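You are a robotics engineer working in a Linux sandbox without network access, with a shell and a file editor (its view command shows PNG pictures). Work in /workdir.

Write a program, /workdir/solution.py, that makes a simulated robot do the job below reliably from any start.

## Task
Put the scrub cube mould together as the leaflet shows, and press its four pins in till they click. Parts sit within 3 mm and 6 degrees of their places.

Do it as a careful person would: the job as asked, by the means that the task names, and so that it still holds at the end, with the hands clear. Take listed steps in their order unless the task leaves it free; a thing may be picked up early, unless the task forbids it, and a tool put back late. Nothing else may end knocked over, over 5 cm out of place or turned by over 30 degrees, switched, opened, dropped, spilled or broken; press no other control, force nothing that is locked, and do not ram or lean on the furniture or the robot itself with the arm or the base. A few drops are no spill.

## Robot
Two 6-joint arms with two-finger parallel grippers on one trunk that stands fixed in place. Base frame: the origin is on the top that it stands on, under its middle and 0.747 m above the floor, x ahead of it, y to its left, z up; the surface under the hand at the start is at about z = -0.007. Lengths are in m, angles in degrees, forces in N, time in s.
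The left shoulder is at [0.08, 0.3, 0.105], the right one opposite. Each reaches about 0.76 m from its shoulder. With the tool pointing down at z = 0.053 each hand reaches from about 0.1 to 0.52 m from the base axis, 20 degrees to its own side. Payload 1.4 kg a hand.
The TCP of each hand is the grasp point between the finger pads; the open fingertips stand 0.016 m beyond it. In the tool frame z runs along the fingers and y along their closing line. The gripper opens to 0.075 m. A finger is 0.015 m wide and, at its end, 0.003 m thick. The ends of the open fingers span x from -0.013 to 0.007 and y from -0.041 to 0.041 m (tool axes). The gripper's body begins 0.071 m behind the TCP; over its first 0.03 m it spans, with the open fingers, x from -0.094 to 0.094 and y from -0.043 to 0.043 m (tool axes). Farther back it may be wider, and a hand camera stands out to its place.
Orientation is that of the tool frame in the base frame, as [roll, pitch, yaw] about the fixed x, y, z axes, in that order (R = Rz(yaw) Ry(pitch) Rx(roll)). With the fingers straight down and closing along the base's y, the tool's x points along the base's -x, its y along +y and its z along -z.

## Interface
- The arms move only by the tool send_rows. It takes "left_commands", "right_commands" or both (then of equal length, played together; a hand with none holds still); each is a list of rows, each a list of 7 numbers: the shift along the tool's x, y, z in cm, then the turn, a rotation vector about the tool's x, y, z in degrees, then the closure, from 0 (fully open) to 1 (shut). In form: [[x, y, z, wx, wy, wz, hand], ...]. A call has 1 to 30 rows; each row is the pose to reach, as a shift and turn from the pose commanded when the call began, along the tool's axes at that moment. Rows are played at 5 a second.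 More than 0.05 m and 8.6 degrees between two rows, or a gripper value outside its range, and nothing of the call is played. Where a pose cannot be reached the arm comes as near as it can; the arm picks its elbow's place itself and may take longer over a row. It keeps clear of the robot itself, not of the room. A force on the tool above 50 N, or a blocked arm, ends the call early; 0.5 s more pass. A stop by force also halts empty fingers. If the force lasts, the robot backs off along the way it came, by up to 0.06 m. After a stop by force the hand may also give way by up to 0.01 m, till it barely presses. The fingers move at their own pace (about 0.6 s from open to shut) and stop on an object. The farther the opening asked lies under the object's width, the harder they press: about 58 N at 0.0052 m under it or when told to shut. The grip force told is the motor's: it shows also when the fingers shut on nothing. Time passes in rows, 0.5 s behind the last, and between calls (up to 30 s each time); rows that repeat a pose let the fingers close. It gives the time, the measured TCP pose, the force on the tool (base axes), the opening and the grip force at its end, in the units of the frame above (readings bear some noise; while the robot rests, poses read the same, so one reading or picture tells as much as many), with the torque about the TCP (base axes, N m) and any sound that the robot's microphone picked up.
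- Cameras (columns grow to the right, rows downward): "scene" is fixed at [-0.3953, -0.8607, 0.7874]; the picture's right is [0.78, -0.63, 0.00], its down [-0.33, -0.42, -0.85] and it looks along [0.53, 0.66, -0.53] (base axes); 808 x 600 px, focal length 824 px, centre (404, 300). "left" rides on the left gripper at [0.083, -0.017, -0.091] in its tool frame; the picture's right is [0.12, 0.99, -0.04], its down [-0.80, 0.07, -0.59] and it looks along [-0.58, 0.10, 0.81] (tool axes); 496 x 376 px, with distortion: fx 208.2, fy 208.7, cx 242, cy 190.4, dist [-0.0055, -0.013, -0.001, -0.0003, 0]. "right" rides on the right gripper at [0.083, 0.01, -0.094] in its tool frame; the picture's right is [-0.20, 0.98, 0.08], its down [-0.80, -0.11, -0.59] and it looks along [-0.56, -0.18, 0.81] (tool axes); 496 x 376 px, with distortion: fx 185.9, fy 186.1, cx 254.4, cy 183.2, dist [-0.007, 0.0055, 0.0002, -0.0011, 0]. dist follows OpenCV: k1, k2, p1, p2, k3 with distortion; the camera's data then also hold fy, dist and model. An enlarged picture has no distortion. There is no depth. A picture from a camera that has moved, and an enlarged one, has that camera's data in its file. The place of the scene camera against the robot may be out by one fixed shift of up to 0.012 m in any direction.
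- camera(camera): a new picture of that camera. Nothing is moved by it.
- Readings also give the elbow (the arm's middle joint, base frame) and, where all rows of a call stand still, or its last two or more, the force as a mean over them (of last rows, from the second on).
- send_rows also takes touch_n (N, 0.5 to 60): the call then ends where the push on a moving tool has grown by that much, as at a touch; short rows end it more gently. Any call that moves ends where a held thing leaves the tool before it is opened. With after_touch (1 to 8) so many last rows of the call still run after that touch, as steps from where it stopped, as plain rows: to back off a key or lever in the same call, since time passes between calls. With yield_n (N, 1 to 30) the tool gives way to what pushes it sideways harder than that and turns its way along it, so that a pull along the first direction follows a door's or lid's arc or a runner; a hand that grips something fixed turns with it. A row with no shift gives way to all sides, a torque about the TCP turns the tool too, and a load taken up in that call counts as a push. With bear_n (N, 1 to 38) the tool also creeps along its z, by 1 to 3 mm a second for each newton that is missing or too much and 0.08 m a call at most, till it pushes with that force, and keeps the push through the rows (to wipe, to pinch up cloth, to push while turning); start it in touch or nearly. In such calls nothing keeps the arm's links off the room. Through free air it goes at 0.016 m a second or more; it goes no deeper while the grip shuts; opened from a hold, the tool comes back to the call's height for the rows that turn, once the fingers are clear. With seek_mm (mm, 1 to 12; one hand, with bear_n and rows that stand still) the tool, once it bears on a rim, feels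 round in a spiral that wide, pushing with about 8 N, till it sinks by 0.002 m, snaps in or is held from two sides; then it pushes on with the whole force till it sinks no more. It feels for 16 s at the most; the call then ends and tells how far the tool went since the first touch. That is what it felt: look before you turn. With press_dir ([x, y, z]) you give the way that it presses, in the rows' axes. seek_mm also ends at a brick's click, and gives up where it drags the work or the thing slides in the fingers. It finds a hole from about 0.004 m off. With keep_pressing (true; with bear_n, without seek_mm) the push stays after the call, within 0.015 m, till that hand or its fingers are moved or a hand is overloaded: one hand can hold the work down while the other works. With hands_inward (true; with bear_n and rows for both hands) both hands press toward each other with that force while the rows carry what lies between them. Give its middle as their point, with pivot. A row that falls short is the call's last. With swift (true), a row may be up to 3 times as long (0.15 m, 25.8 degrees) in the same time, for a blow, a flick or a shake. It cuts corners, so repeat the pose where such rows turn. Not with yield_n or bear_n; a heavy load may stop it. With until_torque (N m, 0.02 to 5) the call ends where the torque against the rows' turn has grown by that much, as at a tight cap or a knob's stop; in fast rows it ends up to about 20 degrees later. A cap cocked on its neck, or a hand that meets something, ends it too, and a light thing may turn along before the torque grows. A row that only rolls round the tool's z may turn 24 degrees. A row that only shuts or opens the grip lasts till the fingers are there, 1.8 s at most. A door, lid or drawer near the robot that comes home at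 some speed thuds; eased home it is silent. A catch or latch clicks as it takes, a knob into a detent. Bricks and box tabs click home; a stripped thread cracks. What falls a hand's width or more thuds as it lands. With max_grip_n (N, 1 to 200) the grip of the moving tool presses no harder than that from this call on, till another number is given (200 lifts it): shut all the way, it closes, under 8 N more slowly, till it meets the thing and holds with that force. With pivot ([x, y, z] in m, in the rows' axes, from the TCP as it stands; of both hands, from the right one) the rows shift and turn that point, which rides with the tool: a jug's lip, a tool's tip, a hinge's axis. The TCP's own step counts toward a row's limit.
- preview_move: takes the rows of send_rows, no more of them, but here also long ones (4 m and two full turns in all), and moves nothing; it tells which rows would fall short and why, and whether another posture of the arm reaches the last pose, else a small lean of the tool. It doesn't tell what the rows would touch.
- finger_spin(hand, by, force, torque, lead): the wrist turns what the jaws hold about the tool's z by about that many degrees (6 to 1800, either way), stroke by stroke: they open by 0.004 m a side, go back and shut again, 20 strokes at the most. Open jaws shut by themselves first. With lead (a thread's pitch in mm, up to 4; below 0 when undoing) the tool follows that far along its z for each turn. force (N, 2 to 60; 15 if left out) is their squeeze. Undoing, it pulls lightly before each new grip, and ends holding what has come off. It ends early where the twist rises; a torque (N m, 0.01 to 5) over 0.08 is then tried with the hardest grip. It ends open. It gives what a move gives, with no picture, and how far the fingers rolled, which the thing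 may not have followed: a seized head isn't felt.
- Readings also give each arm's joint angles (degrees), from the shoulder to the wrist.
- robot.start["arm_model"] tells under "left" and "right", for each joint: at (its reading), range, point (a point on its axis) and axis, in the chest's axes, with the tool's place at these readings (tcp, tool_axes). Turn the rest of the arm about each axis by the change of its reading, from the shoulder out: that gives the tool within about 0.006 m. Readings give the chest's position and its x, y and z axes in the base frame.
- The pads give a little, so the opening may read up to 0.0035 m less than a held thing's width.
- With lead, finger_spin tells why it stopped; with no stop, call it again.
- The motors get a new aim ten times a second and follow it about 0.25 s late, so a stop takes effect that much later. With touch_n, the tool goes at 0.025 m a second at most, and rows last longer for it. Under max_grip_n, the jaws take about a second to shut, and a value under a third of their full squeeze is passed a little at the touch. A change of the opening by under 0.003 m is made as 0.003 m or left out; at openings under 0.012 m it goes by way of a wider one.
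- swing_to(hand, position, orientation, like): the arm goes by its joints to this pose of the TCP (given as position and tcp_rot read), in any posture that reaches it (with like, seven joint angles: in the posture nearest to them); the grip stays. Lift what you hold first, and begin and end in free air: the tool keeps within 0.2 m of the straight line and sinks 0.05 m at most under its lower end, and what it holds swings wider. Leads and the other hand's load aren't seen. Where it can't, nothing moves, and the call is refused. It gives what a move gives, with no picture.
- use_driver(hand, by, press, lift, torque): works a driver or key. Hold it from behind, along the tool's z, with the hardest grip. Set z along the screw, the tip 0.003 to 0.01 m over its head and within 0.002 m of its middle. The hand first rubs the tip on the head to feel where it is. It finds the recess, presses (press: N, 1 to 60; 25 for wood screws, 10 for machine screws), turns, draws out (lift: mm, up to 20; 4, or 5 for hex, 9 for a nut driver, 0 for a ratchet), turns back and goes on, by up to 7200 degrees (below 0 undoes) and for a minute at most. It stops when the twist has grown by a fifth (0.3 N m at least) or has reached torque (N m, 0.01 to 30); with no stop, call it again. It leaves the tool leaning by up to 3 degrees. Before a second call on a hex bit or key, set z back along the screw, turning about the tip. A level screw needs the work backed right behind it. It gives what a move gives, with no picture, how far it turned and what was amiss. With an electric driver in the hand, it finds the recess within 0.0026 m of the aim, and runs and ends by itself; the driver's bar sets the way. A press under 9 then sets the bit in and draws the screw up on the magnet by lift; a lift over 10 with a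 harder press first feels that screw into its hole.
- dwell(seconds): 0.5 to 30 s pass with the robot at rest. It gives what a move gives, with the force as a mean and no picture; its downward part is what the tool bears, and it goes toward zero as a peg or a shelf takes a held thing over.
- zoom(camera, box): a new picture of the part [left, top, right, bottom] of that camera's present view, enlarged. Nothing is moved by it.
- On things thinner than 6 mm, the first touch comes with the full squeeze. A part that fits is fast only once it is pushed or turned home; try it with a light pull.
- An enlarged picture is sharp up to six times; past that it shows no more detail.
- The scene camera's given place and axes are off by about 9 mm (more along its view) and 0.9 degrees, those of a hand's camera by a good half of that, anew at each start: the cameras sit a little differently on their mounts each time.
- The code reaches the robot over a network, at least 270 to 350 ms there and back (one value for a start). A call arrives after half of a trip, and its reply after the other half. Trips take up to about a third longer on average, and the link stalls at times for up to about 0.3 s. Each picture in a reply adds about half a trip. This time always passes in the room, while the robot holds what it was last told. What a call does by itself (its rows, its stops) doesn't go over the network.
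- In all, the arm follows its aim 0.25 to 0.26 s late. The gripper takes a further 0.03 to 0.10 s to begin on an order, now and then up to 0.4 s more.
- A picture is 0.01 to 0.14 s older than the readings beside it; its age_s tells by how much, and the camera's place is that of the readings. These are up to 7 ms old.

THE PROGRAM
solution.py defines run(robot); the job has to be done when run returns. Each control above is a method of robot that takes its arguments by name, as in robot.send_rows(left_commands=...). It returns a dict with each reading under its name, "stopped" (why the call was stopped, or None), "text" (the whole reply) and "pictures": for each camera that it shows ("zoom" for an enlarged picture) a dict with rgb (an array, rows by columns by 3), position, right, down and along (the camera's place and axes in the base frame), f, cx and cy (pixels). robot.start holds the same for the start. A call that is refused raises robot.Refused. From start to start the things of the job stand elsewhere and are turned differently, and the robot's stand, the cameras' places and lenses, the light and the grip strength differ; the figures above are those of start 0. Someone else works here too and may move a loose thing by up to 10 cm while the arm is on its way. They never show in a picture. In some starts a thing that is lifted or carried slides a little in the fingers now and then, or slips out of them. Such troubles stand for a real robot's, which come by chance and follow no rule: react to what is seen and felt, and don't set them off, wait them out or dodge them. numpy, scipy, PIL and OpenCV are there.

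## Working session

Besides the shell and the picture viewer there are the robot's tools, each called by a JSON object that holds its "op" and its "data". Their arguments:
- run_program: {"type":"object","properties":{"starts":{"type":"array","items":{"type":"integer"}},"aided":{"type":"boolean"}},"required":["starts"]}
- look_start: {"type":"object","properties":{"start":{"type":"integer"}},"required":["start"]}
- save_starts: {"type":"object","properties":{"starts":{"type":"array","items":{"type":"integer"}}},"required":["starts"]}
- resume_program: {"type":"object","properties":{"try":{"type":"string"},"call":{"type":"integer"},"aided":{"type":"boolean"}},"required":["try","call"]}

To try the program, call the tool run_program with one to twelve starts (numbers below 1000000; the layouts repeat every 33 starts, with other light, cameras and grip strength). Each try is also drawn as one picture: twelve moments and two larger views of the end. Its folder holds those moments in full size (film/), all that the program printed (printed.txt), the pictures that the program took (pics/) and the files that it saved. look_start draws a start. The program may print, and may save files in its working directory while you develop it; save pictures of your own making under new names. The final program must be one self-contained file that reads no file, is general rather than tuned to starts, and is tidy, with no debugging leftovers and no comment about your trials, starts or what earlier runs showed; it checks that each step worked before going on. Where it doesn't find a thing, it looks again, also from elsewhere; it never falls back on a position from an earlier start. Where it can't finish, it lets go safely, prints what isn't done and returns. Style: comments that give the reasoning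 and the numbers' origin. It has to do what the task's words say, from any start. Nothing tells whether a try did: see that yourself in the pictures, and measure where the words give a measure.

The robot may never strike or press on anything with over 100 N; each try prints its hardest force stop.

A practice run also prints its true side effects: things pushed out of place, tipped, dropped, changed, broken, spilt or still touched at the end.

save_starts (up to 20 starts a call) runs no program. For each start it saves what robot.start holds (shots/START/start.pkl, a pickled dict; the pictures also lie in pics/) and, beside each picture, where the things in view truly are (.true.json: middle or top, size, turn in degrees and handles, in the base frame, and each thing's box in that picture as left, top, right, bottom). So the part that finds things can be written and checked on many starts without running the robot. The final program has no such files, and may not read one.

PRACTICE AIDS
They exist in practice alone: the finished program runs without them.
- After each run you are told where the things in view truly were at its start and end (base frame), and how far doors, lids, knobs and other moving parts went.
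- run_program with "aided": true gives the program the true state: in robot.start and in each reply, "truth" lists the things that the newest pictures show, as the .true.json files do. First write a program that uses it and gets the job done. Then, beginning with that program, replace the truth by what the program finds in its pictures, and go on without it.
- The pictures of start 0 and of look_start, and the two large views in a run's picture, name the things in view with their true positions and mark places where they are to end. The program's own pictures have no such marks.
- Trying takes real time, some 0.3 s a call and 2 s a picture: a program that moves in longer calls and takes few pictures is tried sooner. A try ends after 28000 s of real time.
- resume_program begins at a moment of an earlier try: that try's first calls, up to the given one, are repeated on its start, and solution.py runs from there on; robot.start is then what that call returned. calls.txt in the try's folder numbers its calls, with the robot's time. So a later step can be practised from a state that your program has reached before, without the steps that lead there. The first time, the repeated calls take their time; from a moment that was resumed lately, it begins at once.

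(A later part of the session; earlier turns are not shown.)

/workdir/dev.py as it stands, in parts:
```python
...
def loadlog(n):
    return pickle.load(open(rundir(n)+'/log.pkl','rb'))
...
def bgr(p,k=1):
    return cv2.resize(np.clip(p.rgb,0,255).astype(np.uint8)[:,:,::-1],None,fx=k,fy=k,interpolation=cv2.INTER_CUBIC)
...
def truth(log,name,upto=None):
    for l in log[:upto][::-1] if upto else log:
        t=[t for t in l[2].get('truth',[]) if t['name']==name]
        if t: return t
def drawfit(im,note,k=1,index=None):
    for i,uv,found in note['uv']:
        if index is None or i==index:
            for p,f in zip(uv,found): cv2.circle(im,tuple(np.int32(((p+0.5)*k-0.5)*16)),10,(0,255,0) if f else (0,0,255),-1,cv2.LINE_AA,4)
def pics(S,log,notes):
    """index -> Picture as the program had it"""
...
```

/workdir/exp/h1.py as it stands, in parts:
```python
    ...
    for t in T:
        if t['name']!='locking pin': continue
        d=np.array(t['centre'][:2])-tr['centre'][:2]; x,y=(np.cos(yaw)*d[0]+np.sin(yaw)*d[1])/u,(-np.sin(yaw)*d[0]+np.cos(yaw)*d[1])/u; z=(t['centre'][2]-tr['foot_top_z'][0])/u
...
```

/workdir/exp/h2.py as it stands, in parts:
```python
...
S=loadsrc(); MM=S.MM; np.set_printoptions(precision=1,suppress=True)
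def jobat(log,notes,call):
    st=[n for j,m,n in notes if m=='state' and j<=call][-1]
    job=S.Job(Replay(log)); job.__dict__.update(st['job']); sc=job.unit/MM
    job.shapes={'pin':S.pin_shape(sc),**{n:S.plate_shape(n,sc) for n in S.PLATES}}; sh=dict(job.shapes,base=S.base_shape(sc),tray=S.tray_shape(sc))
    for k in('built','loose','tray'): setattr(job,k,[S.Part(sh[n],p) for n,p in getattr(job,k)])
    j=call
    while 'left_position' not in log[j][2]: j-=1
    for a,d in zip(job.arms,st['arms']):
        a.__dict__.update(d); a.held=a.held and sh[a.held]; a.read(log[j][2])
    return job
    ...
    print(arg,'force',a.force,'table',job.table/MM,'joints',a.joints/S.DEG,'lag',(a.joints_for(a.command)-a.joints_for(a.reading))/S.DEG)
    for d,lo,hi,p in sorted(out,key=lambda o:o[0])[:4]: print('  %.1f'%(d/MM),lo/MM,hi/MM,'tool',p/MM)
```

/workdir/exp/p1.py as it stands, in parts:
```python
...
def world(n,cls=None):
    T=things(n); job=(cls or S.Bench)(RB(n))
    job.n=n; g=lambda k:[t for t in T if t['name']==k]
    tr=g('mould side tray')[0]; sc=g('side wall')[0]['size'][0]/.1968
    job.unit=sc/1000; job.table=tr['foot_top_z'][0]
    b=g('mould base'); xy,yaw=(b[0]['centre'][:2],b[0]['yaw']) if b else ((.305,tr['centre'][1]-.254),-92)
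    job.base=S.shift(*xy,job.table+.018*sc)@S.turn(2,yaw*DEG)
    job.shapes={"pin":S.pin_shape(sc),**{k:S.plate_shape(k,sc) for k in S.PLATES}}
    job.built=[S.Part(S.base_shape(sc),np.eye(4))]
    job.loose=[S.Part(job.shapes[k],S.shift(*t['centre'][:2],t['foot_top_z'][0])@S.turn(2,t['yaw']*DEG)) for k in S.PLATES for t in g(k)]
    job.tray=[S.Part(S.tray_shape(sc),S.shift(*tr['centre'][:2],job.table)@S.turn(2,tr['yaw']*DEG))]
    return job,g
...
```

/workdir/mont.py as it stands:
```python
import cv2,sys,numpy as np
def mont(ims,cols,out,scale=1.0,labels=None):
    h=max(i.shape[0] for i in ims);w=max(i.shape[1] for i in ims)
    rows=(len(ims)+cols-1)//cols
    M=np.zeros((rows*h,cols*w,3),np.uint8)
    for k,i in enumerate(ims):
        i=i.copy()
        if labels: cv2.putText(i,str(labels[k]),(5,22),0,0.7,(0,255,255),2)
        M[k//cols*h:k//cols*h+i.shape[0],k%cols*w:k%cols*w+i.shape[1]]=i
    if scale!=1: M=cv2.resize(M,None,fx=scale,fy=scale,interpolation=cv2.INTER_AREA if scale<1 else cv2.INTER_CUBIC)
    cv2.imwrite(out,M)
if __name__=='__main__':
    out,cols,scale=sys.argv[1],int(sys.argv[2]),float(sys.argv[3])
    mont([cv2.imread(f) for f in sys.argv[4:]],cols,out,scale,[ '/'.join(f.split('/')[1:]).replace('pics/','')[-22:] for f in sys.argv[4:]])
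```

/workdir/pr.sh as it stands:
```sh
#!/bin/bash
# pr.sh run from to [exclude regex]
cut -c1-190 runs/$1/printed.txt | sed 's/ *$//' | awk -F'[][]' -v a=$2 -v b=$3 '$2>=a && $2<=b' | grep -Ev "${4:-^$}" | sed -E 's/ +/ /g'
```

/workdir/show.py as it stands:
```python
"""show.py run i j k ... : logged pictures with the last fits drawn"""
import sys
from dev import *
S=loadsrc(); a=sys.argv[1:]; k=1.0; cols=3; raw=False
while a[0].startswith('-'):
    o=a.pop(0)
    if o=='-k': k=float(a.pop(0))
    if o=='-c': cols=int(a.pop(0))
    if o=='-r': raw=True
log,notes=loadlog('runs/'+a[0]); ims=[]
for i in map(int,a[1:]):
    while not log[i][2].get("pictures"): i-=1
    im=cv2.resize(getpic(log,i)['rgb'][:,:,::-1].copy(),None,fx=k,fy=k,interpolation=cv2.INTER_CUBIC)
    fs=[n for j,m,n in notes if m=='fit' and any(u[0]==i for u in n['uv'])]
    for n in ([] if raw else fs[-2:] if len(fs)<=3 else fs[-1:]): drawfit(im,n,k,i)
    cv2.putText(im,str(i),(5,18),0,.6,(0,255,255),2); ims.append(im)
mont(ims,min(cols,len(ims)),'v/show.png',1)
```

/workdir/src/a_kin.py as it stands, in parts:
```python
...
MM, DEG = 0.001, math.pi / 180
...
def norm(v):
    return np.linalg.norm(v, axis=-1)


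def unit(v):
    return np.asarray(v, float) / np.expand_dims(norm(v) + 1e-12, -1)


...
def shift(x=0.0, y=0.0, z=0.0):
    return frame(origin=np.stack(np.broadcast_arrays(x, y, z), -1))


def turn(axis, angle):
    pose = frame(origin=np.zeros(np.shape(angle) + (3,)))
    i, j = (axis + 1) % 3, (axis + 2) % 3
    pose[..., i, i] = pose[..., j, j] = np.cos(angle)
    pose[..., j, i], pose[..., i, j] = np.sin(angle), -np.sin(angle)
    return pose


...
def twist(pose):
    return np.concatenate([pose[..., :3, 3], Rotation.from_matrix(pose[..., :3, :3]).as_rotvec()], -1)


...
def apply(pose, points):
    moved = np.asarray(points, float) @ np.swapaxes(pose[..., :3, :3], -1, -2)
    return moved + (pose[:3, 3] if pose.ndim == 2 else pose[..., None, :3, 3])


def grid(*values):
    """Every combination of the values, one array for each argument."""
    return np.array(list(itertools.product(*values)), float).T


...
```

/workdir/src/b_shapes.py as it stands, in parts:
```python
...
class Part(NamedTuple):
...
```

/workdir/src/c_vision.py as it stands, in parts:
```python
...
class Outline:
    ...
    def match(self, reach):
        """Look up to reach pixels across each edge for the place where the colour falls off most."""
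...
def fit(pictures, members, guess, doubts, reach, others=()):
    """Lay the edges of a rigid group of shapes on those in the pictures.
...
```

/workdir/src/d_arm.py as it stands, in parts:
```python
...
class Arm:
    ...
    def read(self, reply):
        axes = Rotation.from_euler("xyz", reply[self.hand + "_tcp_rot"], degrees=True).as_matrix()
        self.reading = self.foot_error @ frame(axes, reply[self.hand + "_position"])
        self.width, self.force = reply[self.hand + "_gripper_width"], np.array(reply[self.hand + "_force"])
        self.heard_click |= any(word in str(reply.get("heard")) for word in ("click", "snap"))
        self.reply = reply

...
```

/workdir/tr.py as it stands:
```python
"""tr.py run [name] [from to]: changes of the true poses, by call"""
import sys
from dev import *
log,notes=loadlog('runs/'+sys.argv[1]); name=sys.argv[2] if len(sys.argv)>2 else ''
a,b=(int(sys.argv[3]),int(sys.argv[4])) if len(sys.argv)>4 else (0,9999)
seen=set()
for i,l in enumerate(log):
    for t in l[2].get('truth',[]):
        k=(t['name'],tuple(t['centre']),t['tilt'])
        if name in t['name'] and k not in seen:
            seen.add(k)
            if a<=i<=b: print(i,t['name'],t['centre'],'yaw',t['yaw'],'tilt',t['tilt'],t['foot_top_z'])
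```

```bash
cd /workdir && sed -i 's/lo\/MM,hi\/MM/np.array(lo)\/MM,np.array(hi)\/MM/; s/,.lag.,(a.joints_for(a.command)-a.joints_for(a.reading))\/S.DEG//' exp/h2.py && python3 exp/h2.py 018_start2:561:l 018_start27:438:l 018_start10:454:l 018_start27:500:l; python3 show.py -k 0.6 -c 3 018_start6 436 438 445 && cp v/show.png v/a.png && python3 show.py -k 0.6 -c 3 018_start13 466 540 699 && cp v/show.png v/b.png && python3 show.py -k 0.6 -c 3 018_start10 450 452 470 && python3 -c "
import cv2,numpy as np
cv2.imwrite('v/show.png',np.vstack([cv2.imread('v/%s.png'%n) for n in ('a','b','show')]))"; ./pr.sh 018_start13 462 468;  ./pr.sh 018_start13 536 546
```

```text
018_start2:561:l force [0.6 1.4 3.1] table -7.403226255084005 joints [-27.3   9.5 129.2  40.5  64.9  91.5]
  -0.1 [-119.7 -121.8    0. ] [119.7 121.8   5.1] tool [-3.3 15.7 15. ]
  1.0 [-50.4  39.1   0. ] [-36.   55.5  18.5] tool [-27.1 -18.4 -13. ]
  2.1 [-50.4  -5.1   0. ] [-36.   11.3  18.5] tool [-44.7  21.1 -27. ]
  4.2 [ -8.7  -8.7 -16. ] [ 8.7  8.7 16. ] tool [  4.1 -17.    0. ]
018_start27:438:l force [0.4 2.2 5. ] table -3.9684946752891745 joints [-48.8  -3.4 145.6  60.5  72.6  38.6]
  3.4 [ -8.9  -8.9 -16.4] [ 8.9  8.9 16.4] tool [ 4.4 17.6  3. ]
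  3.8 [-1000. -1000. -1000.] [1000. 1000.   -4.] tool [ -3.3 -16.5  15. ]
  5.2 [ -8.9  -8.9 -16.4] [ 8.9  8.9 16.4] tool [-73.7 -26.4 -50. ]
  8.2 [ -4.2  -4.2 -37.4] [ 4.2  4.2 16.4] tool [-1.4 17.6  3. ]
018_start10:454:l force [-5.2  0.3 17.8] table -11.003573480327749 joints [-53.  -26.8 145.8  52.3  81.9  36. ]
  2.1 [-95.4 -98.4   0. ] [ 95.4 -76.5  28.8] tool [ 5.4 -9.9 15. ]
  8.0 [ -8.4  -8.4 -15.5] [ 8.4  8.4 15.5] tool [ 5.4  9.9 15. ]
  8.0 [ -4.   -4.  -35.4] [ 4.   4.  15.5] tool [ 5.4  9.9 15. ]
  17.0 [-115.8 -117.8    0. ] [ 115.8 -113.8    9.9] tool [ 5.4  9.9 15. ]
018_start27:500:l force [-4.4 -0.6 15.2] table -3.9684946752891745 joints [ -3.8 -38.2 149.9  56.1  88.  -99.3]
  1.0 [-101.  -104.1    0. ] [101.  -81.   30.5] tool [-3.3 10.2 15. ]
  6.3 [ -8.9  -8.9 -16.4] [ 8.9  8.9 16.4] tool [  5.4 -10.2  15. ]
  7.4 [ -4.2  -4.2 -37.4] [ 4.2  4.2 16.4] tool [  5.4 -10.2  15. ]
  17.0 [-122.5 -124.6    0. ] [ 122.5 -120.4   10.5] tool [ -3.3 -10.2  15. ]
[462] MOVE pin left -12.0 [266.02 265.36 7.64] lean 58 w 17 [0. 0.] [-78.12 82.8 33.35]
[465] refit [-3.09 -2.89 -3.13 -1.12 0.13 0.15] 0.87
[467] refit [-0.31 -0.42 0.03 -0.01 0.05 -0.07] 0.89
[467] steer [-0.37 0.11 1.17]
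[468] SETBACK the fingers have met something beside the pin
[536] MOVE pin left -11.5 [306.12 269.21 7.64] lean 62 w 17 [0. 0.] [-78.12 82.8 33.35]
[539] refit [-3.68 -3.2 -1.9 -0.94 1.89 0.11] 0.92
[541] refit [-0.64 -1.66 -0.06 0.88 -1.25 -0.36] 0.91
[541] steer [0.6 1.34 0.7 ]
[542] steer [ 0.26 -0.52 -0.87]
[543] steer [0.52 0.67 6.36]
[544] steer [ 0.79 -0.43 5.57]
[546] gripped 15.8 [ 5.75 2.16 5.03 -1.01 -1.86 0.22]
```

View /workdir/v/show.png

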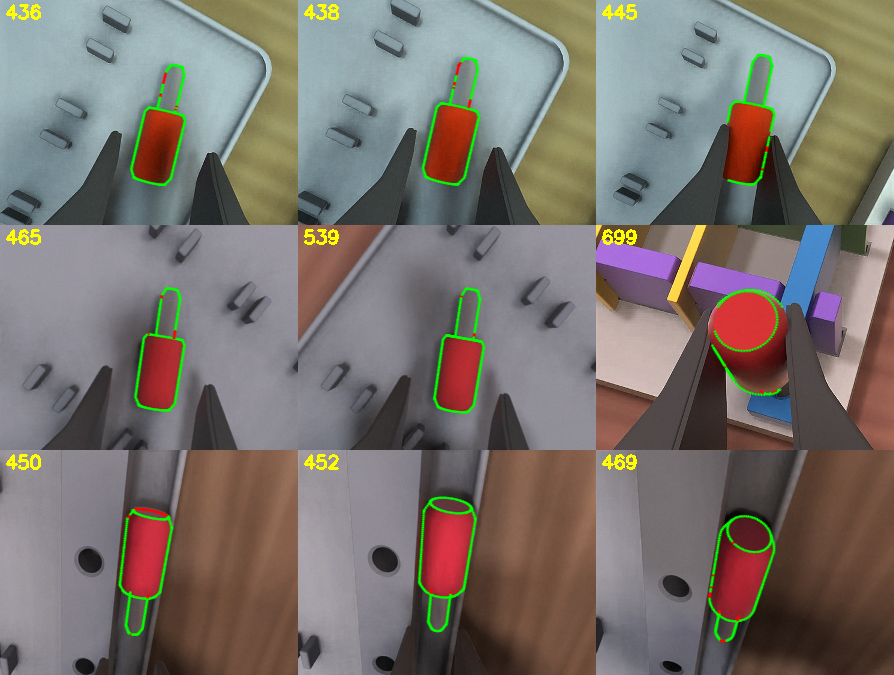

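```bash
cd /workdir && ls runs | tr '\n' ' '; echo; python3 - <<'E'
import glob,re,numpy as np
for f in sorted(glob.glob('runs/*/printed.txt')):
    n=0; out=[]; first=True
    for l in open(f):
        if 'gripped' in l: n+=1; first=True
        m=re.match(r'\[(\d+)\] held \[(.*)\] (\S+)',l)
        if m:
            v=np.array(m[2].split(),float)
            if np.hypot(v[0],v[2])>(3 if first else 2) or abs(v[4])>3: out.append('%s%s(%.0f,%.0f,%.0f°)'%(m[1],'*'*first,v[0],v[2],v[4]))
            first=False
    if n: print(f.split('/')[1],n,*out)
E
```

```text
002_start1 004_start4 005_start4 006_start0 006_start12 006_start19 007_start12 008_start4 009_start0 009_start12 009_start19 009_start3 009_start5 009_start8 010_start12 010_start18 010_start27 010_start5 011_start12 011_start5 012_start12 013_start12 013_start20 014_start0 014_start1 014_start2 014_start3 014_start4 014_start5 014_start6 014_start7 015_start0 015_start10 015_start11 015_start3 015_start8 015_start9 016_start0 017_start0 018_start1 018_start10 018_start13 018_start2 018_start20 018_start27 018_start4 018_start6 
011_start12 9
011_start5 5
012_start12 1 43*(-5,5,-16°)
014_start0 4
014_start1 3
014_start2 4
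014_start3 4
014_start4 1
014_start5 4
014_start6 3 103*(1,3,-2°)
014_start7 4 57*(0,6,-0°)
015_start0 8 161*(0,-4,-1°) 197*(-1,-4,-1°) 384(1,-0,-3°) 436(1,-1,-3°) 487(1,-0,-3°) 498(1,-1,-3°) 557(1,-1,-3°) 610(1,-1,-3°)
015_start10 10
015_start11 10 63*(0,5,-1°)
015_start3 10 354(3,-2,-4°)
015_start9 7 88*(1,5,0°) 220*(-0,-4,-0°)
018_start1 3
018_start10 12 64*(-0,2,3°) 89*(-0,1,4°) 283(-0,-3,-1°)
018_start13 18 90*(-3,0,-4°) 93(2,-1,4°) 548*(-0,3,1°) 552(2,-2,-0°) 555(-1,2,-0°) 564(1,-2,-0°)
018_start2 14 547*(1,-1,4°)
018_start20 13 67(1,4,-1°) 221(1,2,0°) 485(1,-1,4°)
018_start27 12 174*(-4,6,1°) 177(-0,-3,-1°)
018_start4 12
018_start6 12 374*(-2,3,1°)
```

```bash
cd /workdir && cat > exp/h3.py <<'E'
import sys; sys.path.insert(0,'exp')
from h2 import *
ims=[]
for arg in sys.argv[1:]:
    run,call=arg.split(':'); call=int(call); log,notes=loadlog('runs/'+run); job=jobat(log,notes,call); P=pics(S,log,[n for n in notes if n[0]==call])[call]
    n=[n for j,m,n in notes if m=='fit' and n['uv'][0][0]==call and len(n['members'])>1][0]
    sh=dict(job.shapes,base=job.built[0].shape); mem=[S.Part(sh[a],p) for a,p in n['members']]; oth=[S.Part(sh[a],p) for a,p in n['others']]
    res=[]
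    for d in [(0,0,0),(0,0,6),(0,0,-6),(6,0,0),(-6,0,0),(0,6,0),(0,-6,0)]:
        pose,share=S.fit([P],mem,n['guess']@S.shift(*np.array(d)*MM),n['doubts'],n['reach'],oth); res.append((share,S.notes[-1][2]))
        print(arg,d,S.twist(S.inv(n['guess'])@pose)/np.repeat([MM,S.DEG],3),'%.2f'%share)
    im=bgr(P,1.3); drawfit(im,max(res,key=lambda r:r[0])[1],1.3); ims.append(im)
mont(ims,2,'v/show.png',1)
E
python3 exp/h3.py 018_start4:452 018_start4:466 018_start13:698 018_start13:714
```

```text
018_start4:452 (0, 0, 0) [-0.1 -0.6  3.1  0.4 -0.1 -0.1] 0.52
018_start4:452 (0, 0, 6) [-0.7  2.5  3.3 -0.4 -0.3  0.2] 0.75
018_start4:452 (0, 0, -6) [ 1.7  0.5 -6.4 -1.1  0.2 -1.9] 0.17
018_start4:452 (6, 0, 0) [ 1.3 -8.1  1.8 -0.4 -1.   0.3] 0.33
018_start4:452 (-6, 0, 0) [-2.   1.   2.2  1.1 -0.3 -1.6] 0.44
018_start4:452 (0, 6, 0) [-0.7  2.6  3.3 -0.4 -0.3  0.2] 0.75
018_start4:452 (0, -6, 0) [ 0.2 -5.9  2.5  1.2 -0.3  0.5] 0.46
018_start4:466 (0, 0, 0) [ 0.5  0.3  3.4  1.8 -0.2 -0.6] 0.42
018_start4:466 (0, 0, 6) [ 0.8  3.3  5.6 -0.2 -0.2  0.2] 0.77
018_start4:466 (0, 0, -6) [-2.  -4.  -5.3 -0.8  0.8  1. ] 0.17
018_start4:466 (6, 0, 0) [ 2.7 -8.4  3.9  0.  -1.   0.2] 0.36
018_start4:466 (-6, 0, 0) [-3.1  0.7  1.9  0.   1.5  0.4] 0.25
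018_start4:466 (0, 6, 0) [ 0.8  5.   3.3  1.5  0.4 -0.2] 0.40
018_start4:466 (0, -6, 0) [ 0.2 -6.9  3.8  2.2  0.1 -0.4] 0.40
018_start13:698 (0, 0, 0) [-2.6 -1.2  3.   0.   0.1 -0. ] 0.42
018_start13:698 (0, 0, 6) [-2.9 -0.9  4.1  0.4  0.9  0.1] 0.50
018_start13:698 (0, 0, -6) [-3.9  1.3 -9.  -0.5  0.6 -0.1] 0.26
018_start13:698 (6, 0, 0) [ 6.9 -1.   1.5 -0.6 -0.3 -0.1] 0.17
018_start13:698 (-6, 0, 0) [-3.  -1.3  4.   0.5  1.   0.1] 0.49
018_start13:698 (0, 6, 0) [-3.   9.   4.2  0.7  1.   0. ] 0.92
018_start13:698 (0, -6, 0) [-2.4 -8.3  2.9 -0.8 -0.2  0.2] 0.37
018_start13:714 (0, 0, 0) [-2.4  2.4 -0.2 -0.5 -1.3 -0. ] 0.32
018_start13:714 (0, 0, 6) [-2.6  2.2  5.6  0.4  0.7  0.2] 0.49
018_start13:714 (0, 0, -6) [-3.6  1.7 -8.2 -0.4  0.6  0. ] 0.25
018_start13:714 (6, 0, 0) [ 7.5 -1.6  2.3 -0.6 -0.6 -0.2] 0.16
018_start13:714 (-6, 0, 0) [-2.6 -2.   5.5  0.5  0.7  0.2] 0.47
018_start13:714 (0, 6, 0) [-2.5  8.4  4.3 -0.2  0.   0.2] 0.69
018_start13:714 (0, -6, 0) [-2.3 -6.9 -0.9 -0.4 -0.1  0. ] 0.25
```

View /workdir/v/show.png

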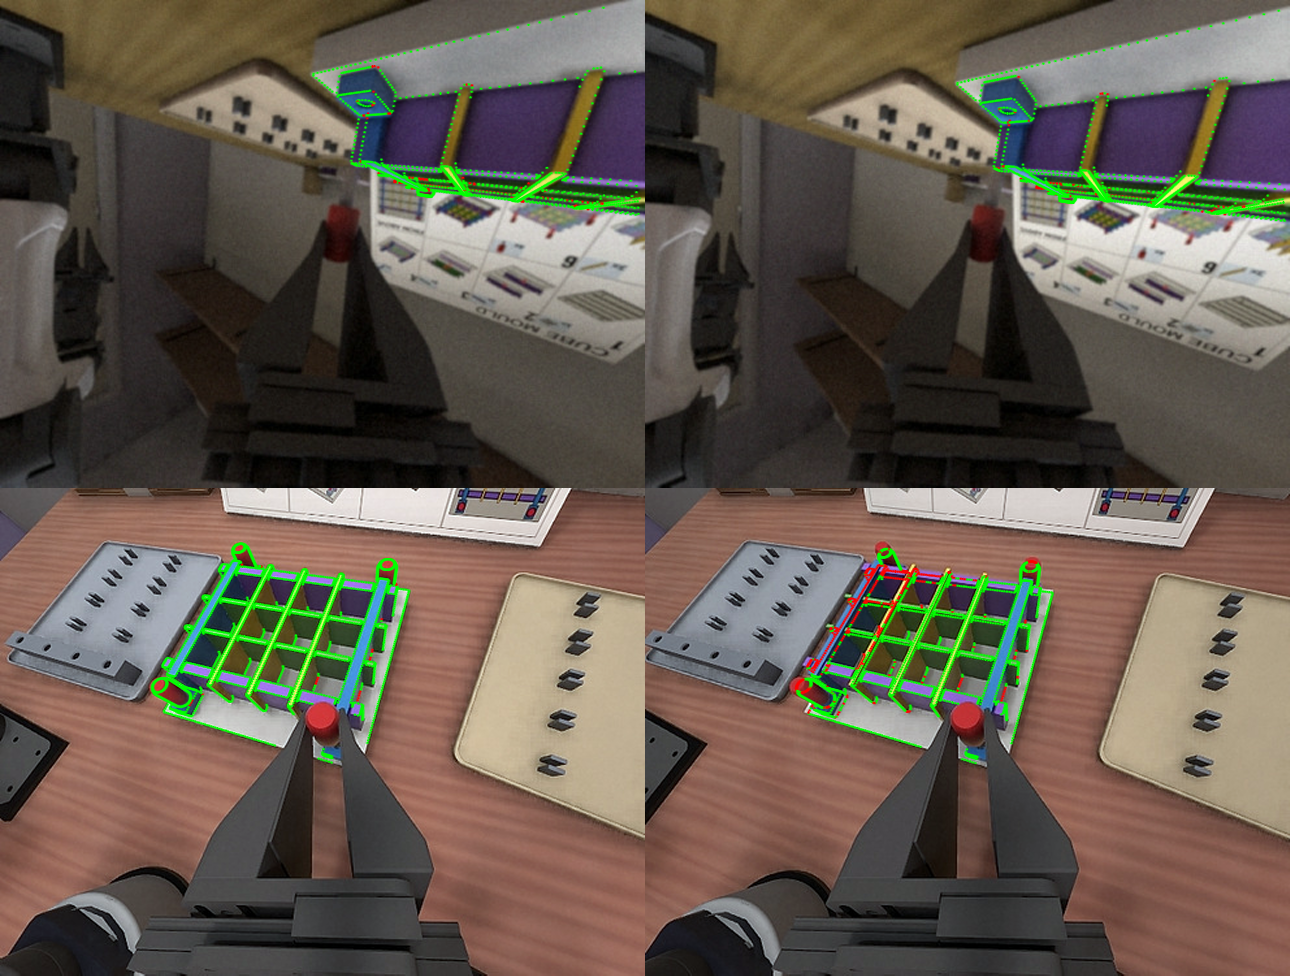

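```bash
cd /workdir && cat > exp/h4.py <<'E'
"""true pin centre relative to the nearest true hole, along the sight (a) and across (c)"""
import sys; sys.path.insert(0,'exp')
from h2 import *
for arg in sys.argv[1:]:
    run,a,b=arg.split(':'); a,b=int(a),int(b); log,notes=loadlog('runs/'+run); job=jobat(log,notes,a); arm=job.arms[0]
    pr={}
    for l in open('runs/%s/printed.txt'%run):
        if 'steer' in l or ' at ' in l: pr[int(l[1:l.index(']')])]=' '.join(l.split()[1:])
    for i in range(a,b+1):
        if 'left_position' in log[i][2]: arm.read(log[i][2])
        if i not in pr: continue
        B=truth(log,'mould base',i+1)[0]; yaw=B['yaw']*S.DEG
        H=S.apply(S.shift(*B['centre'])@S.turn(2,yaw),np.c_[S.grid((-1,1),(-1,1)).T*S.HOLE*job.unit,np.zeros(4)])
        p=min(truth(log,'locking pin',i+1),key=lambda t:S.norm(t['centre']-arm.pose[:3,3])); d=min(p['centre']-H,key=S.norm)
        ac=S.unit(arm.pose[:3,1]*(1,1,0)); al=S.unit(arm.pose[:3,2]*(1,1,0))
        print(run,i,'true d',d/MM,'along %.1f across %.1f'%(d@al/MM,d@ac/MM),'tilt',p['tilt'],'|',pr[i],'| tip',S.apply(arm.pose,(0,0,.0105))/MM,'al',al[:2])
E
python3 exp/h4.py 018_start6:450:512 018_start10:412:428 018_start13:550:564 018_start13:612:627 018_start20:476:485 018_start27:443:465; python3 show.py -r -k 0.9 -c 3 018_start6 464 467 485
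```

```text
018_start6 452 true d [ 1.1  0.5 46. ] along 0.4 across 1.2 tilt 1 | steer [-0.78 2.79 1.26] | tip [171.4  58.3  63.4] al [ 0.7 -0.7]
018_start6 455 true d [ 2.1 -0.5 43. ] along 1.9 across 1.1 tilt 1 | steer [-0.3 1.65 -2.23] | tip [171.2  56.2  60.2] al [ 0.7 -0.7]
018_start6 458 true d [ 2.1 -3.5 45. ] along 3.9 across -1.0 tilt 2 | steer [ 0.39 -1.14 0.52] | tip [172.2  54.2  63. ] al [ 0.7 -0.7]
018_start6 461 true d [ 2.1 -3.5 46. ] along 3.9 across -1.0 tilt 2 | steer [ 0.69 -1.4 1.02] | tip [172.1  54.1  63.5] al [ 0.7 -0.7]
018_start6 464 true d [ 2.1 -2.5 45. ] along 3.2 across -0.3 tilt 2 | steer [ 0.18 -0.26 -0.15] | tip [171.6  54.8  62.3] al [ 0.7 -0.7]
018_start6 467 true d [ 2.5 -2.3 42. ] along 3.4 across 0.1 tilt 5 | at [ 3.52 -1.14 10.17] [-1.2 3.5 6.7] | tip [174.6  47.6  57.7] al [ 0.7 -0.7]
018_start6 473 true d [ 2.5 -0.3 46. ] along 2.1 across 1.5 tilt 1 | steer [0.55 1.96 1.1 ] | tip [175.3  49.4  63.4] al [ 0.7 -0.7]
018_start6 476 true d [ 2.5  0.7 43. ] along 1.4 across 2.2 tilt 1 | steer [ 0.6 2.62 -1.29] | tip [174.1  49.1  60.9] al [ 0.7 -0.7]
018_start6 479 true d [ 0.5 -3.3 45. ] along 2.6 across -2.1 tilt 2 | steer [-1.01 -1.65 0.66] | tip [173.5  46.5  62.5] al [ 0.7 -0.7]
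018_start6 482 true d [ 0.5 -3.3 47. ] along 2.6 across -2.1 tilt 2 | steer [-1.22 -1.95 2.07] | tip [173.8  45.9  64.3] al [ 0.7 -0.7]
018_start6 485 true d [ 0.5 -1.3 44. ] along 1.3 across -0.6 tilt 2 | steer [-1.33 0.9 -0.76] | tip [173.8  48.3  61.3] al [ 0.7 -0.7]
018_start6 489 true d [ 3.9 -0.4 42. ] along 3.2 across 2.3 tilt 6 | at [ 5.15 -3.26 10.26] [-1.8 2.4 6.4] | tip [179.   37.6  58.3] al [ 0.7 -0.7]
018_start6 495 true d [ 3.9  0.6 48. ] along 2.6 across 3.0 tilt 1 | steer [-1.05 1.33 2.64] | tip [180.1  37.5  64.9] al [ 0.8 -0.6]
018_start6 498 true d [ 4.9  0.6 45. ] along 3.4 across 3.6 tilt 1 | steer [ 0.22 1.9 -0.28] | tip [180.1  36.7  62. ] al [ 0.8 -0.6]
018_start6 501 true d [ 4.8 -2.1 45. ] along 5.0 across 1.5 tilt 1 | steer [ 1.12 1.08 -0.34] | tip [180.7  35.9  62. ] al [ 0.8 -0.6]
018_start6 504 true d [ 4.8 -2.1 45. ] along 5.0 across 1.5 tilt 1 | steer [ 1. 1.14 -0.27] | tip [180.6  35.9  61.9] al [ 0.8 -0.6]
018_start6 507 true d [ 2.8 -3.1 44. ] along 4.1 across -0.6 tilt 1 | steer [-1.71 0.75 -0.88] | tip [178.5  35.1  61.5] al [ 0.8 -0.6]
018_start6 511 true d [  4.9 -10.4  34. ] along 10.5 across -4.9 tilt 4 | at [10.64 -7.14 1.88] [ 0.7 -1.5 1. ] | tip [180.6  26.3  50.6] al [ 0.8 -0.6]
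018_start10 419 true d [-1.8  0.1 51. ] along -1.7 across -0.8 tilt 1 | steer [ 1.17 -0.41 3.12] | tip [379.3 210.6  65.2] al [ 0.9 -0.5]
018_start10 422 true d [-3.8  0.1 45. ] along -3.4 across -1.8 tilt 1 | steer [-1.23 0.13 -2.03] | tip [378.  210.3  59.7] al [ 0.9 -0.5]
018_start10 425 true d [-2.8  0.1 48. ] along -2.5 across -1.3 tilt 1 | steer [-0.12 -0.13 0.21] | tip [379.4 210.8  62.1] al [ 0.9 -0.5]
018_start10 428 true d [-0.8 -0.9 33. ] along -0.3 across -1.2 tilt 1 | at [ 2.21 -0.1 -0.55] [-4.6 1.4 8.9] | tip [380.9 210.1  47.2] al [ 0.9 -0.5]
018_start13 555 true d [-1.2 -4.3 49. ] along 4.4 across 0.7 tilt 3 | steer [-0.4 -3.64 3.84] | tip [338.4  87.8  65.9] al [-0.4 -0.9]
018_start13 558 true d [-1.2 -4.3 47. ] along 4.4 across 0.7 tilt 3 | steer [-0.35 -2.89 1.35] | tip [337.6  89.5  62.4] al [-0.4 -0.9]
018_start13 561 true d [-1.2 -2.3 44. ] along 2.6 across -0.1 tilt 3 | steer [ 0.13 0.21 -1. ] | tip [337.5  90.3  59.9] al [-0.4 -0.9]
018_start13 564 true d [-0.2 -1.3 32. ] along 1.3 across 0.4 tilt 3 | at [-2.09 -1.12 -0.66] [0.7 0.3 3.8] | tip [338.4  90.8  47. ] al [-0.4 -0.9]
018_start13 618 true d [ 0.5 -0.  48. ] along 0.4 across 0.3 tilt 2 | steer [ 0.92 -1.09 2.86] | tip [176.7  68.6  68.6] al [ 0.8 -0.6]
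018_start13 621 true d [-0.5  1.  44. ] along -0.9 across 0.5 tilt 3 | steer [ 0.94 -0.59 -1.47] | tip [174.6  69.2  64.6] al [ 0.8 -0.6]
018_start13 624 true d [-0.5  1.  44. ] along -0.9 across 0.5 tilt 3 | steer [ 0.64 -0.38 -1.41] | tip [174.7  69.2  64.6] al [ 0.8 -0.6]
018_start13 627 true d [ 0.5 -0.  31. ] along 0.4 across 0.3 tilt 1 | at [-0.68 -0.73 -1.05] [-3.3 0.8 5.2] | tip [175.6  68.9  51.5] al [ 0.8 -0.6]
018_start20 482 true d [-3.   0.7 51. ] along -3.0 across -0.6 tilt 1 | steer [-0.47 -0.21 1.7 ] | tip [369.1 128.3  66.7] al [ 0.9 -0.4]
018_start20 485 true d [-0.  -0.3 33. ] along 0.1 across -0.3 tilt 0 | at [-1.52 0.09 -1.88] [-0.4 0. 6.3] | tip [371.7 127.3  49.4] al [ 0.9 -0.4]
018_start27 449 true d [-0.7  1.3 53. ] along -1.5 across 0.1 tilt 1 | steer [-1.32 -0.14 2.07] | tip [183.3 -47.8  79.6] al [ 0.6 -0.8]
018_start27 452 true d [-0.7  2.3 50. ] along -2.3 across 0.7 tilt 1 | steer [ 0. -1.3 -0.04] | tip [183.6 -47.5  76.9] al [ 0.6 -0.8]
018_start27 455 true d [ 0.3  2.3 49. ] along -1.7 across 1.5 tilt 0 | steer [-1.26 1.81 -1.85] | tip [184.4 -47.5  75.6] al [ 0.6 -0.8]
018_start27 458 true d [ 1.3  1.3 50. ] along -0.3 across 1.8 tilt 1 | steer [ 1.07 -1.09 -0.89] | tip [185.4 -48.4  76.5] al [ 0.6 -0.8]
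018_start27 461 true d [ 2.3  2.3 50. ] along -0.5 across 3.2 tilt 1 | steer [ 0.87 1.39 -0.49] | tip [185.6 -47.3  76.9] al [ 0.6 -0.8]
018_start27 465 true d [ 0.3  1.3 35. ] along -0.9 across 1.0 tilt 2 | at [ 2.3 0.01 -1.13] [-2.2 3.6 7.6] | tip [184.2 -49.   61.1] al [ 0.6 -0.8]
```

View /workdir/v/show.png

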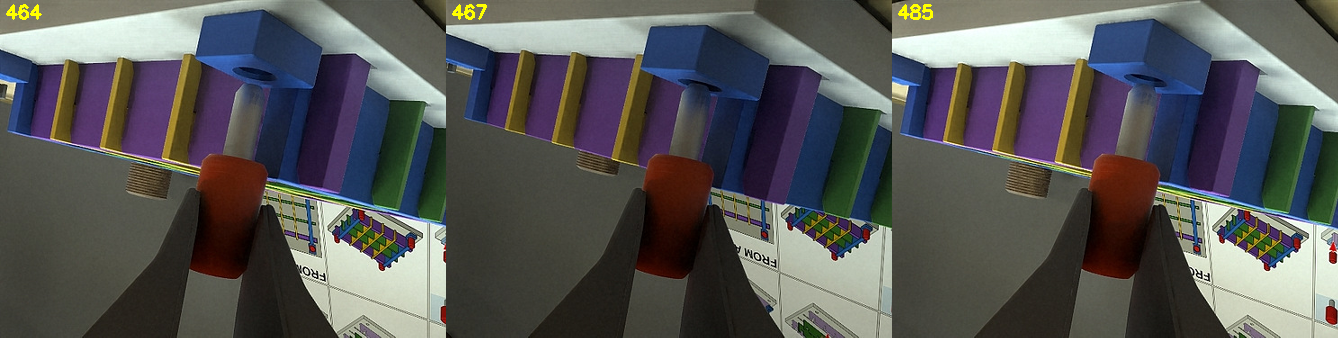

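```bash
cd /workdir && python3 - <<'E'
import glob,re,numpy as np
np.set_printoptions(precision=1,suppress=True)
for f in sorted(glob.glob('runs/018*/printed.txt')):
    out=[]
    for l in open(f):
        m=re.match(r'\[(\d+)\] +at \[(.*?)\]',l)
        if m:
            v=np.array(m[2].split(),float)
            if len(v)==6: out.append('(x%.1f y%.1f,%.1f h%.0f,%.0f)'%(v[0],v[1],v[4],v[2],v[5]))
        if 'rises' in l and 'pin' not in l: out.append(l.split()[2][0].upper()+';')
    print(f.split('/')[1][4:],''.join(out))
E
python3 tr.py 018_start1 "long div" 120 132
```

```text
start1 (x0.0 y-0.5,0.4 h0,0)S;(x-1.3 y-0.2,0.8 h1,1)S;(x2.3 y-0.5,0.9 h2,6)L;L;L;
start10 (x-0.2 y0.1,-0.2 h0,-2)S;(x-1.0 y0.0,0.0 h1,-1)S;(x-0.1 y0.2,-0.3 h-1,1)L;(x-0.3 y0.1,-0.4 h0,2)L;(x-1.6 y0.0,0.3 h0,-1)E;(x0.8 y0.5,0.7 h1,5)E;(x-0.3 y0.2,0.5 h1,1)C;(x-0.4 y-0.3,0.3 h1,1)C;(x-0.0 y0.6,0.8 h4,6)C;
start13 (x0.3 y0.4,0.2 h-0,-0)S;(x-0.5 y0.5,0.7 h0,0)S;(x0.1 y-0.3,-0.1 h6,3)(x0.2 y-0.5,-0.1 h6,5)(x0.8 y-0.9,0.4 h2,1)L;(x0.9 y-0.5,0.1 h1,1)L;(x0.6 y0.1,0.4 h0,1)E;(x0.3 y-0.3,0.5 h-0,-1)E;(x-0.0 y-0.2,0.5 h0,-1)C;(x0.9 y-0.4,0.1 h-1,-0)C;(x-0.2 y0.1,-0.1 h-0,0)C;
start2 (x-0.8 y-0.5,-0.4 h1,2)S;(x-0.5 y-0.2,-0.1 h0,1)S;(x0.1 y-0.2,-0.5 h2,1)L;(x-4.1 y2.6,1.5 h11,10)(x-0.5 y-0.8,0.2 h1,-0)L;(x1.1 y0.5,1.4 h-0,2)E;(x0.8 y4.8,7.6 h17,19)(x0.5 y-0.2,-0.5 h1,1)E;(x0.7 y0.8,1.0 h0,3)C;(x0.5 y-0.1,0.5 h1,3)C;(x0.6 y0.4,-0.0 h2,3)C;
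start20 (x0.4 y0.3,-0.0 h-0,-0)S;(x-0.3 y-0.6,-0.1 h0,-1)S;(x-0.7 y0.2,-0.1 h0,1)L;(x-0.5 y0.2,-0.3 h0,1)L;(x0.4 y0.9,1.4 h1,2)E;(x0.6 y0.2,0.8 h-0,0)E;(x0.9 y0.6,0.4 h1,3)C;(x0.2 y-0.2,-0.1 h-0,3)C;(x0.8 y0.8,0.2 h2,3)C;
start27 (x-0.7 y-0.3,-0.5 h1,-0)S;(x-0.8 y0.0,0.2 h0,-2)S;(x0.2 y0.2,-0.1 h1,0)L;(x0.0 y0.4,-0.1 h0,1)L;(x1.1 y0.2,1.4 h-0,2)E;(x-0.0 y-0.4,-0.1 h1,0)E;(x1.3 y-0.3,-0.3 h1,2)C;(x0.7 y0.4,0.7 h2,2)C;(x0.4 y-0.2,-0.5 h1,0)C;
start4 (x-0.6 y1.9,0.7 h10,9)(x-0.7 y-0.8,-0.2 h-0,-1)S;(x-0.2 y-0.1,0.4 h-0,-0)S;(x0.2 y-0.1,-0.3 h1,0)L;(x0.4 y0.1,0.1 h1,0)L;(x-0.3 y0.7,0.2 h1,-0)E;(x0.9 y0.4,0.5 h-0,0)E;(x-1.4 y0.6,-0.5 h4,-0)C;(x0.9 y0.6,0.1 h0,3)C;(x0.7 y0.2,0.4 h1,2)C;
start6 (x-0.6 y-0.3,-0.1 h0,-1)S;(x0.3 y0.1,-0.1 h1,1)S;(x-0.5 y-0.1,-0.2 h1,0)L;(x0.3 y0.2,0.2 h0,-0)L;(x0.5 y0.5,0.2 h0,1)E;(x0.3 y0.2,0.3 h1,1)E;(x-0.6 y-0.1,-0.0 h0,1)C;(x0.4 y0.2,0.1 h-0,0)C;(x-0.9 y0.1,-0.2 h0,1)C;
120 long divider [0.247, 0.017, 0.041] yaw 83.0 tilt 2 [0.016, 0.066]
122 long divider [0.248, 0.016, 0.041] yaw 83.0 tilt 3 [0.015, 0.066]
124 long divider [0.246, 0.017, 0.04] yaw 83.0 tilt 2 [0.014, 0.065]
125 long divider [0.246, 0.016, 0.04] yaw 83.0 tilt 2 [0.014, 0.065]
126 long divider [0.246, 0.015, 0.031] yaw 84.0 tilt 3 [0.004, 0.057]
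129 long divider [0.247, 0.015, 0.031] yaw 84.0 tilt 3 [0.005, 0.057]
```

```bash
cd /workdir && cat > exp/h5.py <<'E'
"""cumulated in-hand change by the fits vs. true pose at the first hover's end"""
import sys,re; sys.path.insert(0,'.')
from dev import *
for run in sys.argv[1:]:
    log,notes=loadlog(run); out=[]; first=False
    for l in open(run+'/printed.txt'):
        m=re.match(r'\[(\d+)\] +(\S+) (.*)',l)
        if not m: continue
        i=int(m[1]); v=re.search(r'\[(.*?)\]',m[3])
        if m[2]=='MOVE': name=re.match(r'(.*?) (left|right)',m[3]); hand=name[2]; name=name[1]; cum=np.zeros(6); first=True; lean=re.search(r'lean (\d+)',l)[1]
        if m[2]=='held' and v: cum+=np.array(v[1].split(),float)
        if m[2]=='steer': st=np.array(v[1].split(),float); j=i; c=cum.copy()
        if m[2]=='at' and first and name!='pin':
            first=False; k=j
            while hand+'_position' not in log[k][2]: k-=1
            t=max(truth(log,name,j+1),key=lambda t:t['centre'][2]); B=truth(log,'mould base',j+1)[0]
            yaw=np.radians(t['yaw']); d=(np.array(t['centre'])-B['centre'])[:2]@(np.cos(yaw),np.sin(yaw))*1000
            out.append('%s%s%s cum(%.1f,%.1f,%.1f°) believed|x|%.1f,dh%.1f true|x|%.1f,dh%.0f'%(name[0],hand[0],lean,c[0],c[2],c[4],np.hypot(*st[:2]),abs(st[2]-st[5]),abs(d),(np.ptp(t['foot_top_z'])-t['size'][2])*1000))
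    print(run); print('\n'.join('   '+'  |  '.join(out[k:k+2]) for k in range(0,len(out),2)))
E
python3 exp/h5.py runs/018*
```

```text
runs/018_start1
   sl10 cum(0.1,-0.3,-0.0°) believed|x|0.2,dh0.2 true|x|0.1,dh1  |  sl0 cum(0.8,-0.0,1.5°) believed|x|0.6,dh0.7 true|x|1.1,dh5
   ll0 cum(0.2,0.2,2.4°) believed|x|0.6,dh0.2 true|x|1.3,dh8
runs/018_start10
   sl0 cum(-1.3,0.4,-0.7°) believed|x|0.8,dh1.0 true|x|0.0,dh0  |  sl0 cum(-1.2,0.4,0.5°) believed|x|0.7,dh0.2 true|x|1.0,dh2
   ll0 cum(-0.5,-0.3,-0.2°) believed|x|0.2,dh0.8 true|x|0.0,dh2  |  ll0 cum(-0.6,-0.2,0.4°) believed|x|0.7,dh2.2 true|x|0.0,dh5
   el30 cum(-0.6,0.5,0.1°) believed|x|0.9,dh1.3 true|x|1.0,dh2  |  er10 cum(-1.2,-2.0,-1.0°) believed|x|0.4,dh0.3 true|x|0.0,dh3
   cl10 cum(-0.2,-0.9,-0.8°) believed|x|0.5,dh0.6 true|x|1.0,dh2  |  cl10 cum(0.4,-0.6,-0.8°) believed|x|0.3,dh0.3 true|x|1.0,dh2
   cr20 cum(-0.6,-4.3,-1.9°) believed|x|0.3,dh0.2 true|x|0.3,dh5
runs/018_start13
   sl0 cum(0.5,-0.5,0.3°) believed|x|0.9,dh0.1 true|x|0.2,dh1  |  sl0 cum(-0.8,-0.5,-0.2°) believed|x|0.2,dh0.5 true|x|0.8,dh1
   ll0 cum(-0.4,0.7,1.5°) believed|x|0.8,dh0.9 true|x|0.7,dh5  |  ll0 cum(0.4,1.1,1.3°) believed|x|0.5,dh1.3 true|x|0.1,dh4
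   er10 cum(-0.7,1.8,0.4°) believed|x|0.7,dh1.1 true|x|0.2,dh3  |  er10 cum(-0.6,2.3,0.8°) believed|x|0.8,dh0.3 true|x|0.1,dh-0
   cr10 cum(-0.9,0.2,0.4°) believed|x|0.4,dh2.0 true|x|1.0,dh1  |  cr10 cum(-0.8,3.3,1.9°) believed|x|0.6,dh3.4 true|x|0.9,dh0
   cr10 cum(-1.6,3.4,0.2°) believed|x|0.5,dh0.6 true|x|1.8,dh2
runs/018_start2
   sl0 cum(1.0,-0.5,0.6°) believed|x|0.7,dh0.5 true|x|0.9,dh3  |  sl0 cum(-0.2,-0.9,0.3°) believed|x|1.3,dh1.1 true|x|1.9,dh3
   ll0 cum(1.1,-1.5,-0.3°) believed|x|0.8,dh0.1 true|x|0.6,dh0  |  ll0 cum(1.5,-0.7,-0.0°) believed|x|1.1,dh0.1 true|x|1.7,dh1
   er30 cum(-1.4,-2.0,-0.9°) believed|x|1.3,dh1.6 true|x|0.5,dh3  |  er20 cum(0.1,-1.5,0.1°) believed|x|0.9,dh1.1 true|x|0.5,dh2
   cr20 cum(0.5,-4.0,-0.6°) believed|x|0.2,dh0.3 true|x|0.3,dh1  |  cr20 cum(-0.7,-2.0,-0.5°) believed|x|0.5,dh0.3 true|x|0.0,dh2
   cr20 cum(-0.7,-4.0,-0.6°) believed|x|0.8,dh0.1 true|x|0.7,dh2
runs/018_start20
   sl10 cum(1.0,4.4,-0.4°) believed|x|0.6,dh1.2 true|x|0.7,dh1  |  sl0 cum(-0.5,-0.3,0.3°) believed|x|0.7,dh1.2 true|x|0.3,dh1
   ll0 cum(0.2,-0.7,0.1°) believed|x|0.4,dh0.0 true|x|0.1,dh1  |  ll0 cum(0.0,-0.2,0.2°) believed|x|0.8,dh0.7 true|x|1.2,dh1
   er20 cum(-1.0,-1.1,0.0°) believed|x|0.3,dh0.2 true|x|0.2,dh3  |  er20 cum(-0.9,-1.1,0.2°) believed|x|0.6,dh0.2 true|x|0.7,dh2
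   cr20 cum(0.6,1.7,0.1°) believed|x|0.7,dh0.9 true|x|0.6,dh2  |  cr20 cum(0.1,-3.4,0.3°) believed|x|0.9,dh0.4 true|x|0.2,dh1
   cr20 cum(0.0,-2.7,-0.4°) believed|x|0.2,dh0.2 true|x|0.3,dh2
runs/018_start27
   sl10 cum(-0.4,0.0,0.4°) believed|x|0.9,dh0.5 true|x|1.3,dh1  |  sl0 cum(0.2,0.4,0.7°) believed|x|0.4,dh2.1 true|x|0.7,dh1
   ll0 cum(-0.5,-1.2,-0.0°) believed|x|0.6,dh0.1 true|x|0.8,dh1  |  ll0 cum(-0.2,-0.7,0.1°) believed|x|0.5,dh0.2 true|x|0.2,dh2
   er30 cum(-3.6,2.5,-0.4°) believed|x|0.4,dh0.1 true|x|0.5,dh2  |  er10 cum(-1.0,0.3,-0.3°) believed|x|0.2,dh0.1 true|x|0.4,dh1
   cr10 cum(-0.5,-1.1,-1.2°) believed|x|0.6,dh0.8 true|x|0.4,dh3  |  cr10 cum(-0.5,-0.3,-1.0°) believed|x|0.6,dh0.6 true|x|1.0,dh4
   cr10 cum(-0.0,-1.5,-1.4°) believed|x|0.5,dh1.5 true|x|1.6,dh3
runs/018_start4
   sl0 cum(-0.5,-0.1,0.2°) believed|x|0.1,dh1.1 true|x|0.6,dh0  |  sl0 cum(0.8,-1.1,0.1°) believed|x|0.3,dh1.4 true|x|0.6,dh0
   ll0 cum(-0.2,0.3,0.6°) believed|x|0.3,dh1.3 true|x|0.2,dh1  |  ll0 cum(-0.2,-1.1,0.2°) believed|x|0.4,dh0.5 true|x|0.2,dh0
   el30 cum(0.2,-0.5,-0.3°) believed|x|0.9,dh0.6 true|x|1.9,dh3  |  er20 cum(-0.4,-0.1,0.3°) believed|x|0.6,dh0.2 true|x|0.3,dh1
   cl20 cum(-0.5,-2.6,-0.1°) believed|x|0.6,dh0.4 true|x|0.6,dh0  |  cr20 cum(-1.1,-1.1,0.4°) believed|x|0.6,dh0.6 true|x|1.0,dh0
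   cr20 cum(-0.6,-0.9,0.6°) believed|x|0.5,dh2.0 true|x|0.2,dh1
runs/018_start6
   sl10 cum(0.3,-0.1,0.3°) believed|x|1.6,dh0.3 true|x|1.2,dh1  |  sl0 cum(-0.1,-1.2,-0.6°) believed|x|0.4,dh0.4 true|x|0.2,dh3
   ll0 cum(-0.5,-1.1,-0.1°) believed|x|0.5,dh0.5 true|x|0.7,dh2  |  ll0 cum(0.2,-1.2,-0.2°) believed|x|0.7,dh0.2 true|x|0.7,dh2
   er10 cum(-1.0,-0.6,0.3°) believed|x|0.4,dh0.9 true|x|0.7,dh1  |  er10 cum(0.9,1.4,0.7°) believed|x|0.9,dh0.3 true|x|1.2,dh1
   cr10 cum(-0.4,-3.0,-0.8°) believed|x|0.6,dh0.4 true|x|1.1,dh2  |  cr10 cum(0.2,0.8,-0.3°) believed|x|0.5,dh0.6 true|x|1.7,dh2
   cr10 cum(-0.3,-0.9,-0.8°) believed|x|0.7,dh0.2 true|x|2.0,dh2
```

```bash
cd /workdir && python3 - <<'E'
import json,glob,numpy as np
rows=[]
for d in glob.glob('shots/*'):
    T=[t for f in glob.glob(d+'/pics/*.true.json') for t in json.load(open(f))['things']]
    g=lambda n:[t['size'] for t in T if t['name']==n][0]
    try: rows.append((g('mould base')[0]/.2168,g('mould side tray')[1]/.237,*np.array(g('locking pin'))[1:]*1000,int(d[6:])))
    except IndexError: pass
rows=np.array(sorted(rows)); print(' '.join('%d:%.3f/%d/%d'%(r[4],r[0],r[2],r[3]) for r in rows if r[4]<33))
print(np.polyfit(rows[:,0]-1,rows[:,3],1),np.polyfit(rows[:,0]-1,rows[:,2],1))
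E
grep -H "calib" runs/018*/printed.txt | sed -E 's/.*start([0-9]+).*calib (\w+).*scale ([0-9.]+).*/\1 \2 \3/' | tr '\n' ';'
```

```text
29:0.950/17/49 10:0.987/18/50 23:0.996/18/51 8:1.019/18/52 9:1.042/19/53
[44.84859155 51.04137324] [19.08450704 18.01760563]
1 right 0.9363;1 left 0.9446;10 right 0.9945;10 left 0.9929;13 right 0.9326;13 left 0.9407;2 right 1.0289;2 left 1.0269;20 right 1.0177;20 left 1.0288;27 right 1.0485;27 left 1.0548;4 right 1.0195;4 left 1.0221;6 right 0.9364;6 left 0.9334;
```

```bash
cd /workdir && cat > exp/h6.py <<'E'
import sys,re; sys.path.insert(0,'.')
from dev import *
for run in sorted(glob.glob('runs/018*')):
    log,notes=loadlog(run)
    print(run,'base %.3f'%(truth(log,'mould base')[0]['size'][0]/.2168),'pin',truth(log,'locking pin')[0]['size'],'side',truth(log,'side wall')[0]['size'])
E
python3 exp/h6.py; python3 show.py -k 1.3 -c 2 018_start2 540 547 && cp v/show.png v/a.png && python3 show.py -k 1.3 -c 2 018_start6 438 464 && python3 -c "
import cv2,numpy as np
cv2.imwrite('v/show.png',np.vstack([cv2.imread('v/%s.png'%n) for n in ('a','show')]))"
```

```text
runs/018_start1 base 0.932 pin [0.017, 0.017, 0.048] side [0.183, 0.009, 0.043]
runs/018_start10 base 0.987 pin [0.018, 0.018, 0.05] side [0.194, 0.01, 0.046]
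runs/018_start13 base 0.932 pin [0.017, 0.017, 0.048] side [0.184, 0.009, 0.043]
runs/018_start2 base 1.019 pin [0.018, 0.018, 0.052] side [0.201, 0.01, 0.047]
runs/018_start20 base 1.019 pin [0.018, 0.018, 0.052] side [0.2, 0.01, 0.047]
runs/018_start27 base 1.042 pin [0.019, 0.019, 0.053] side [0.205, 0.01, 0.048]
runs/018_start4 base 1.010 pin [0.018, 0.018, 0.052] side [0.199, 0.01, 0.047]
runs/018_start6 base 0.932 pin [0.017, 0.017, 0.048] side [0.183, 0.009, 0.043]
```

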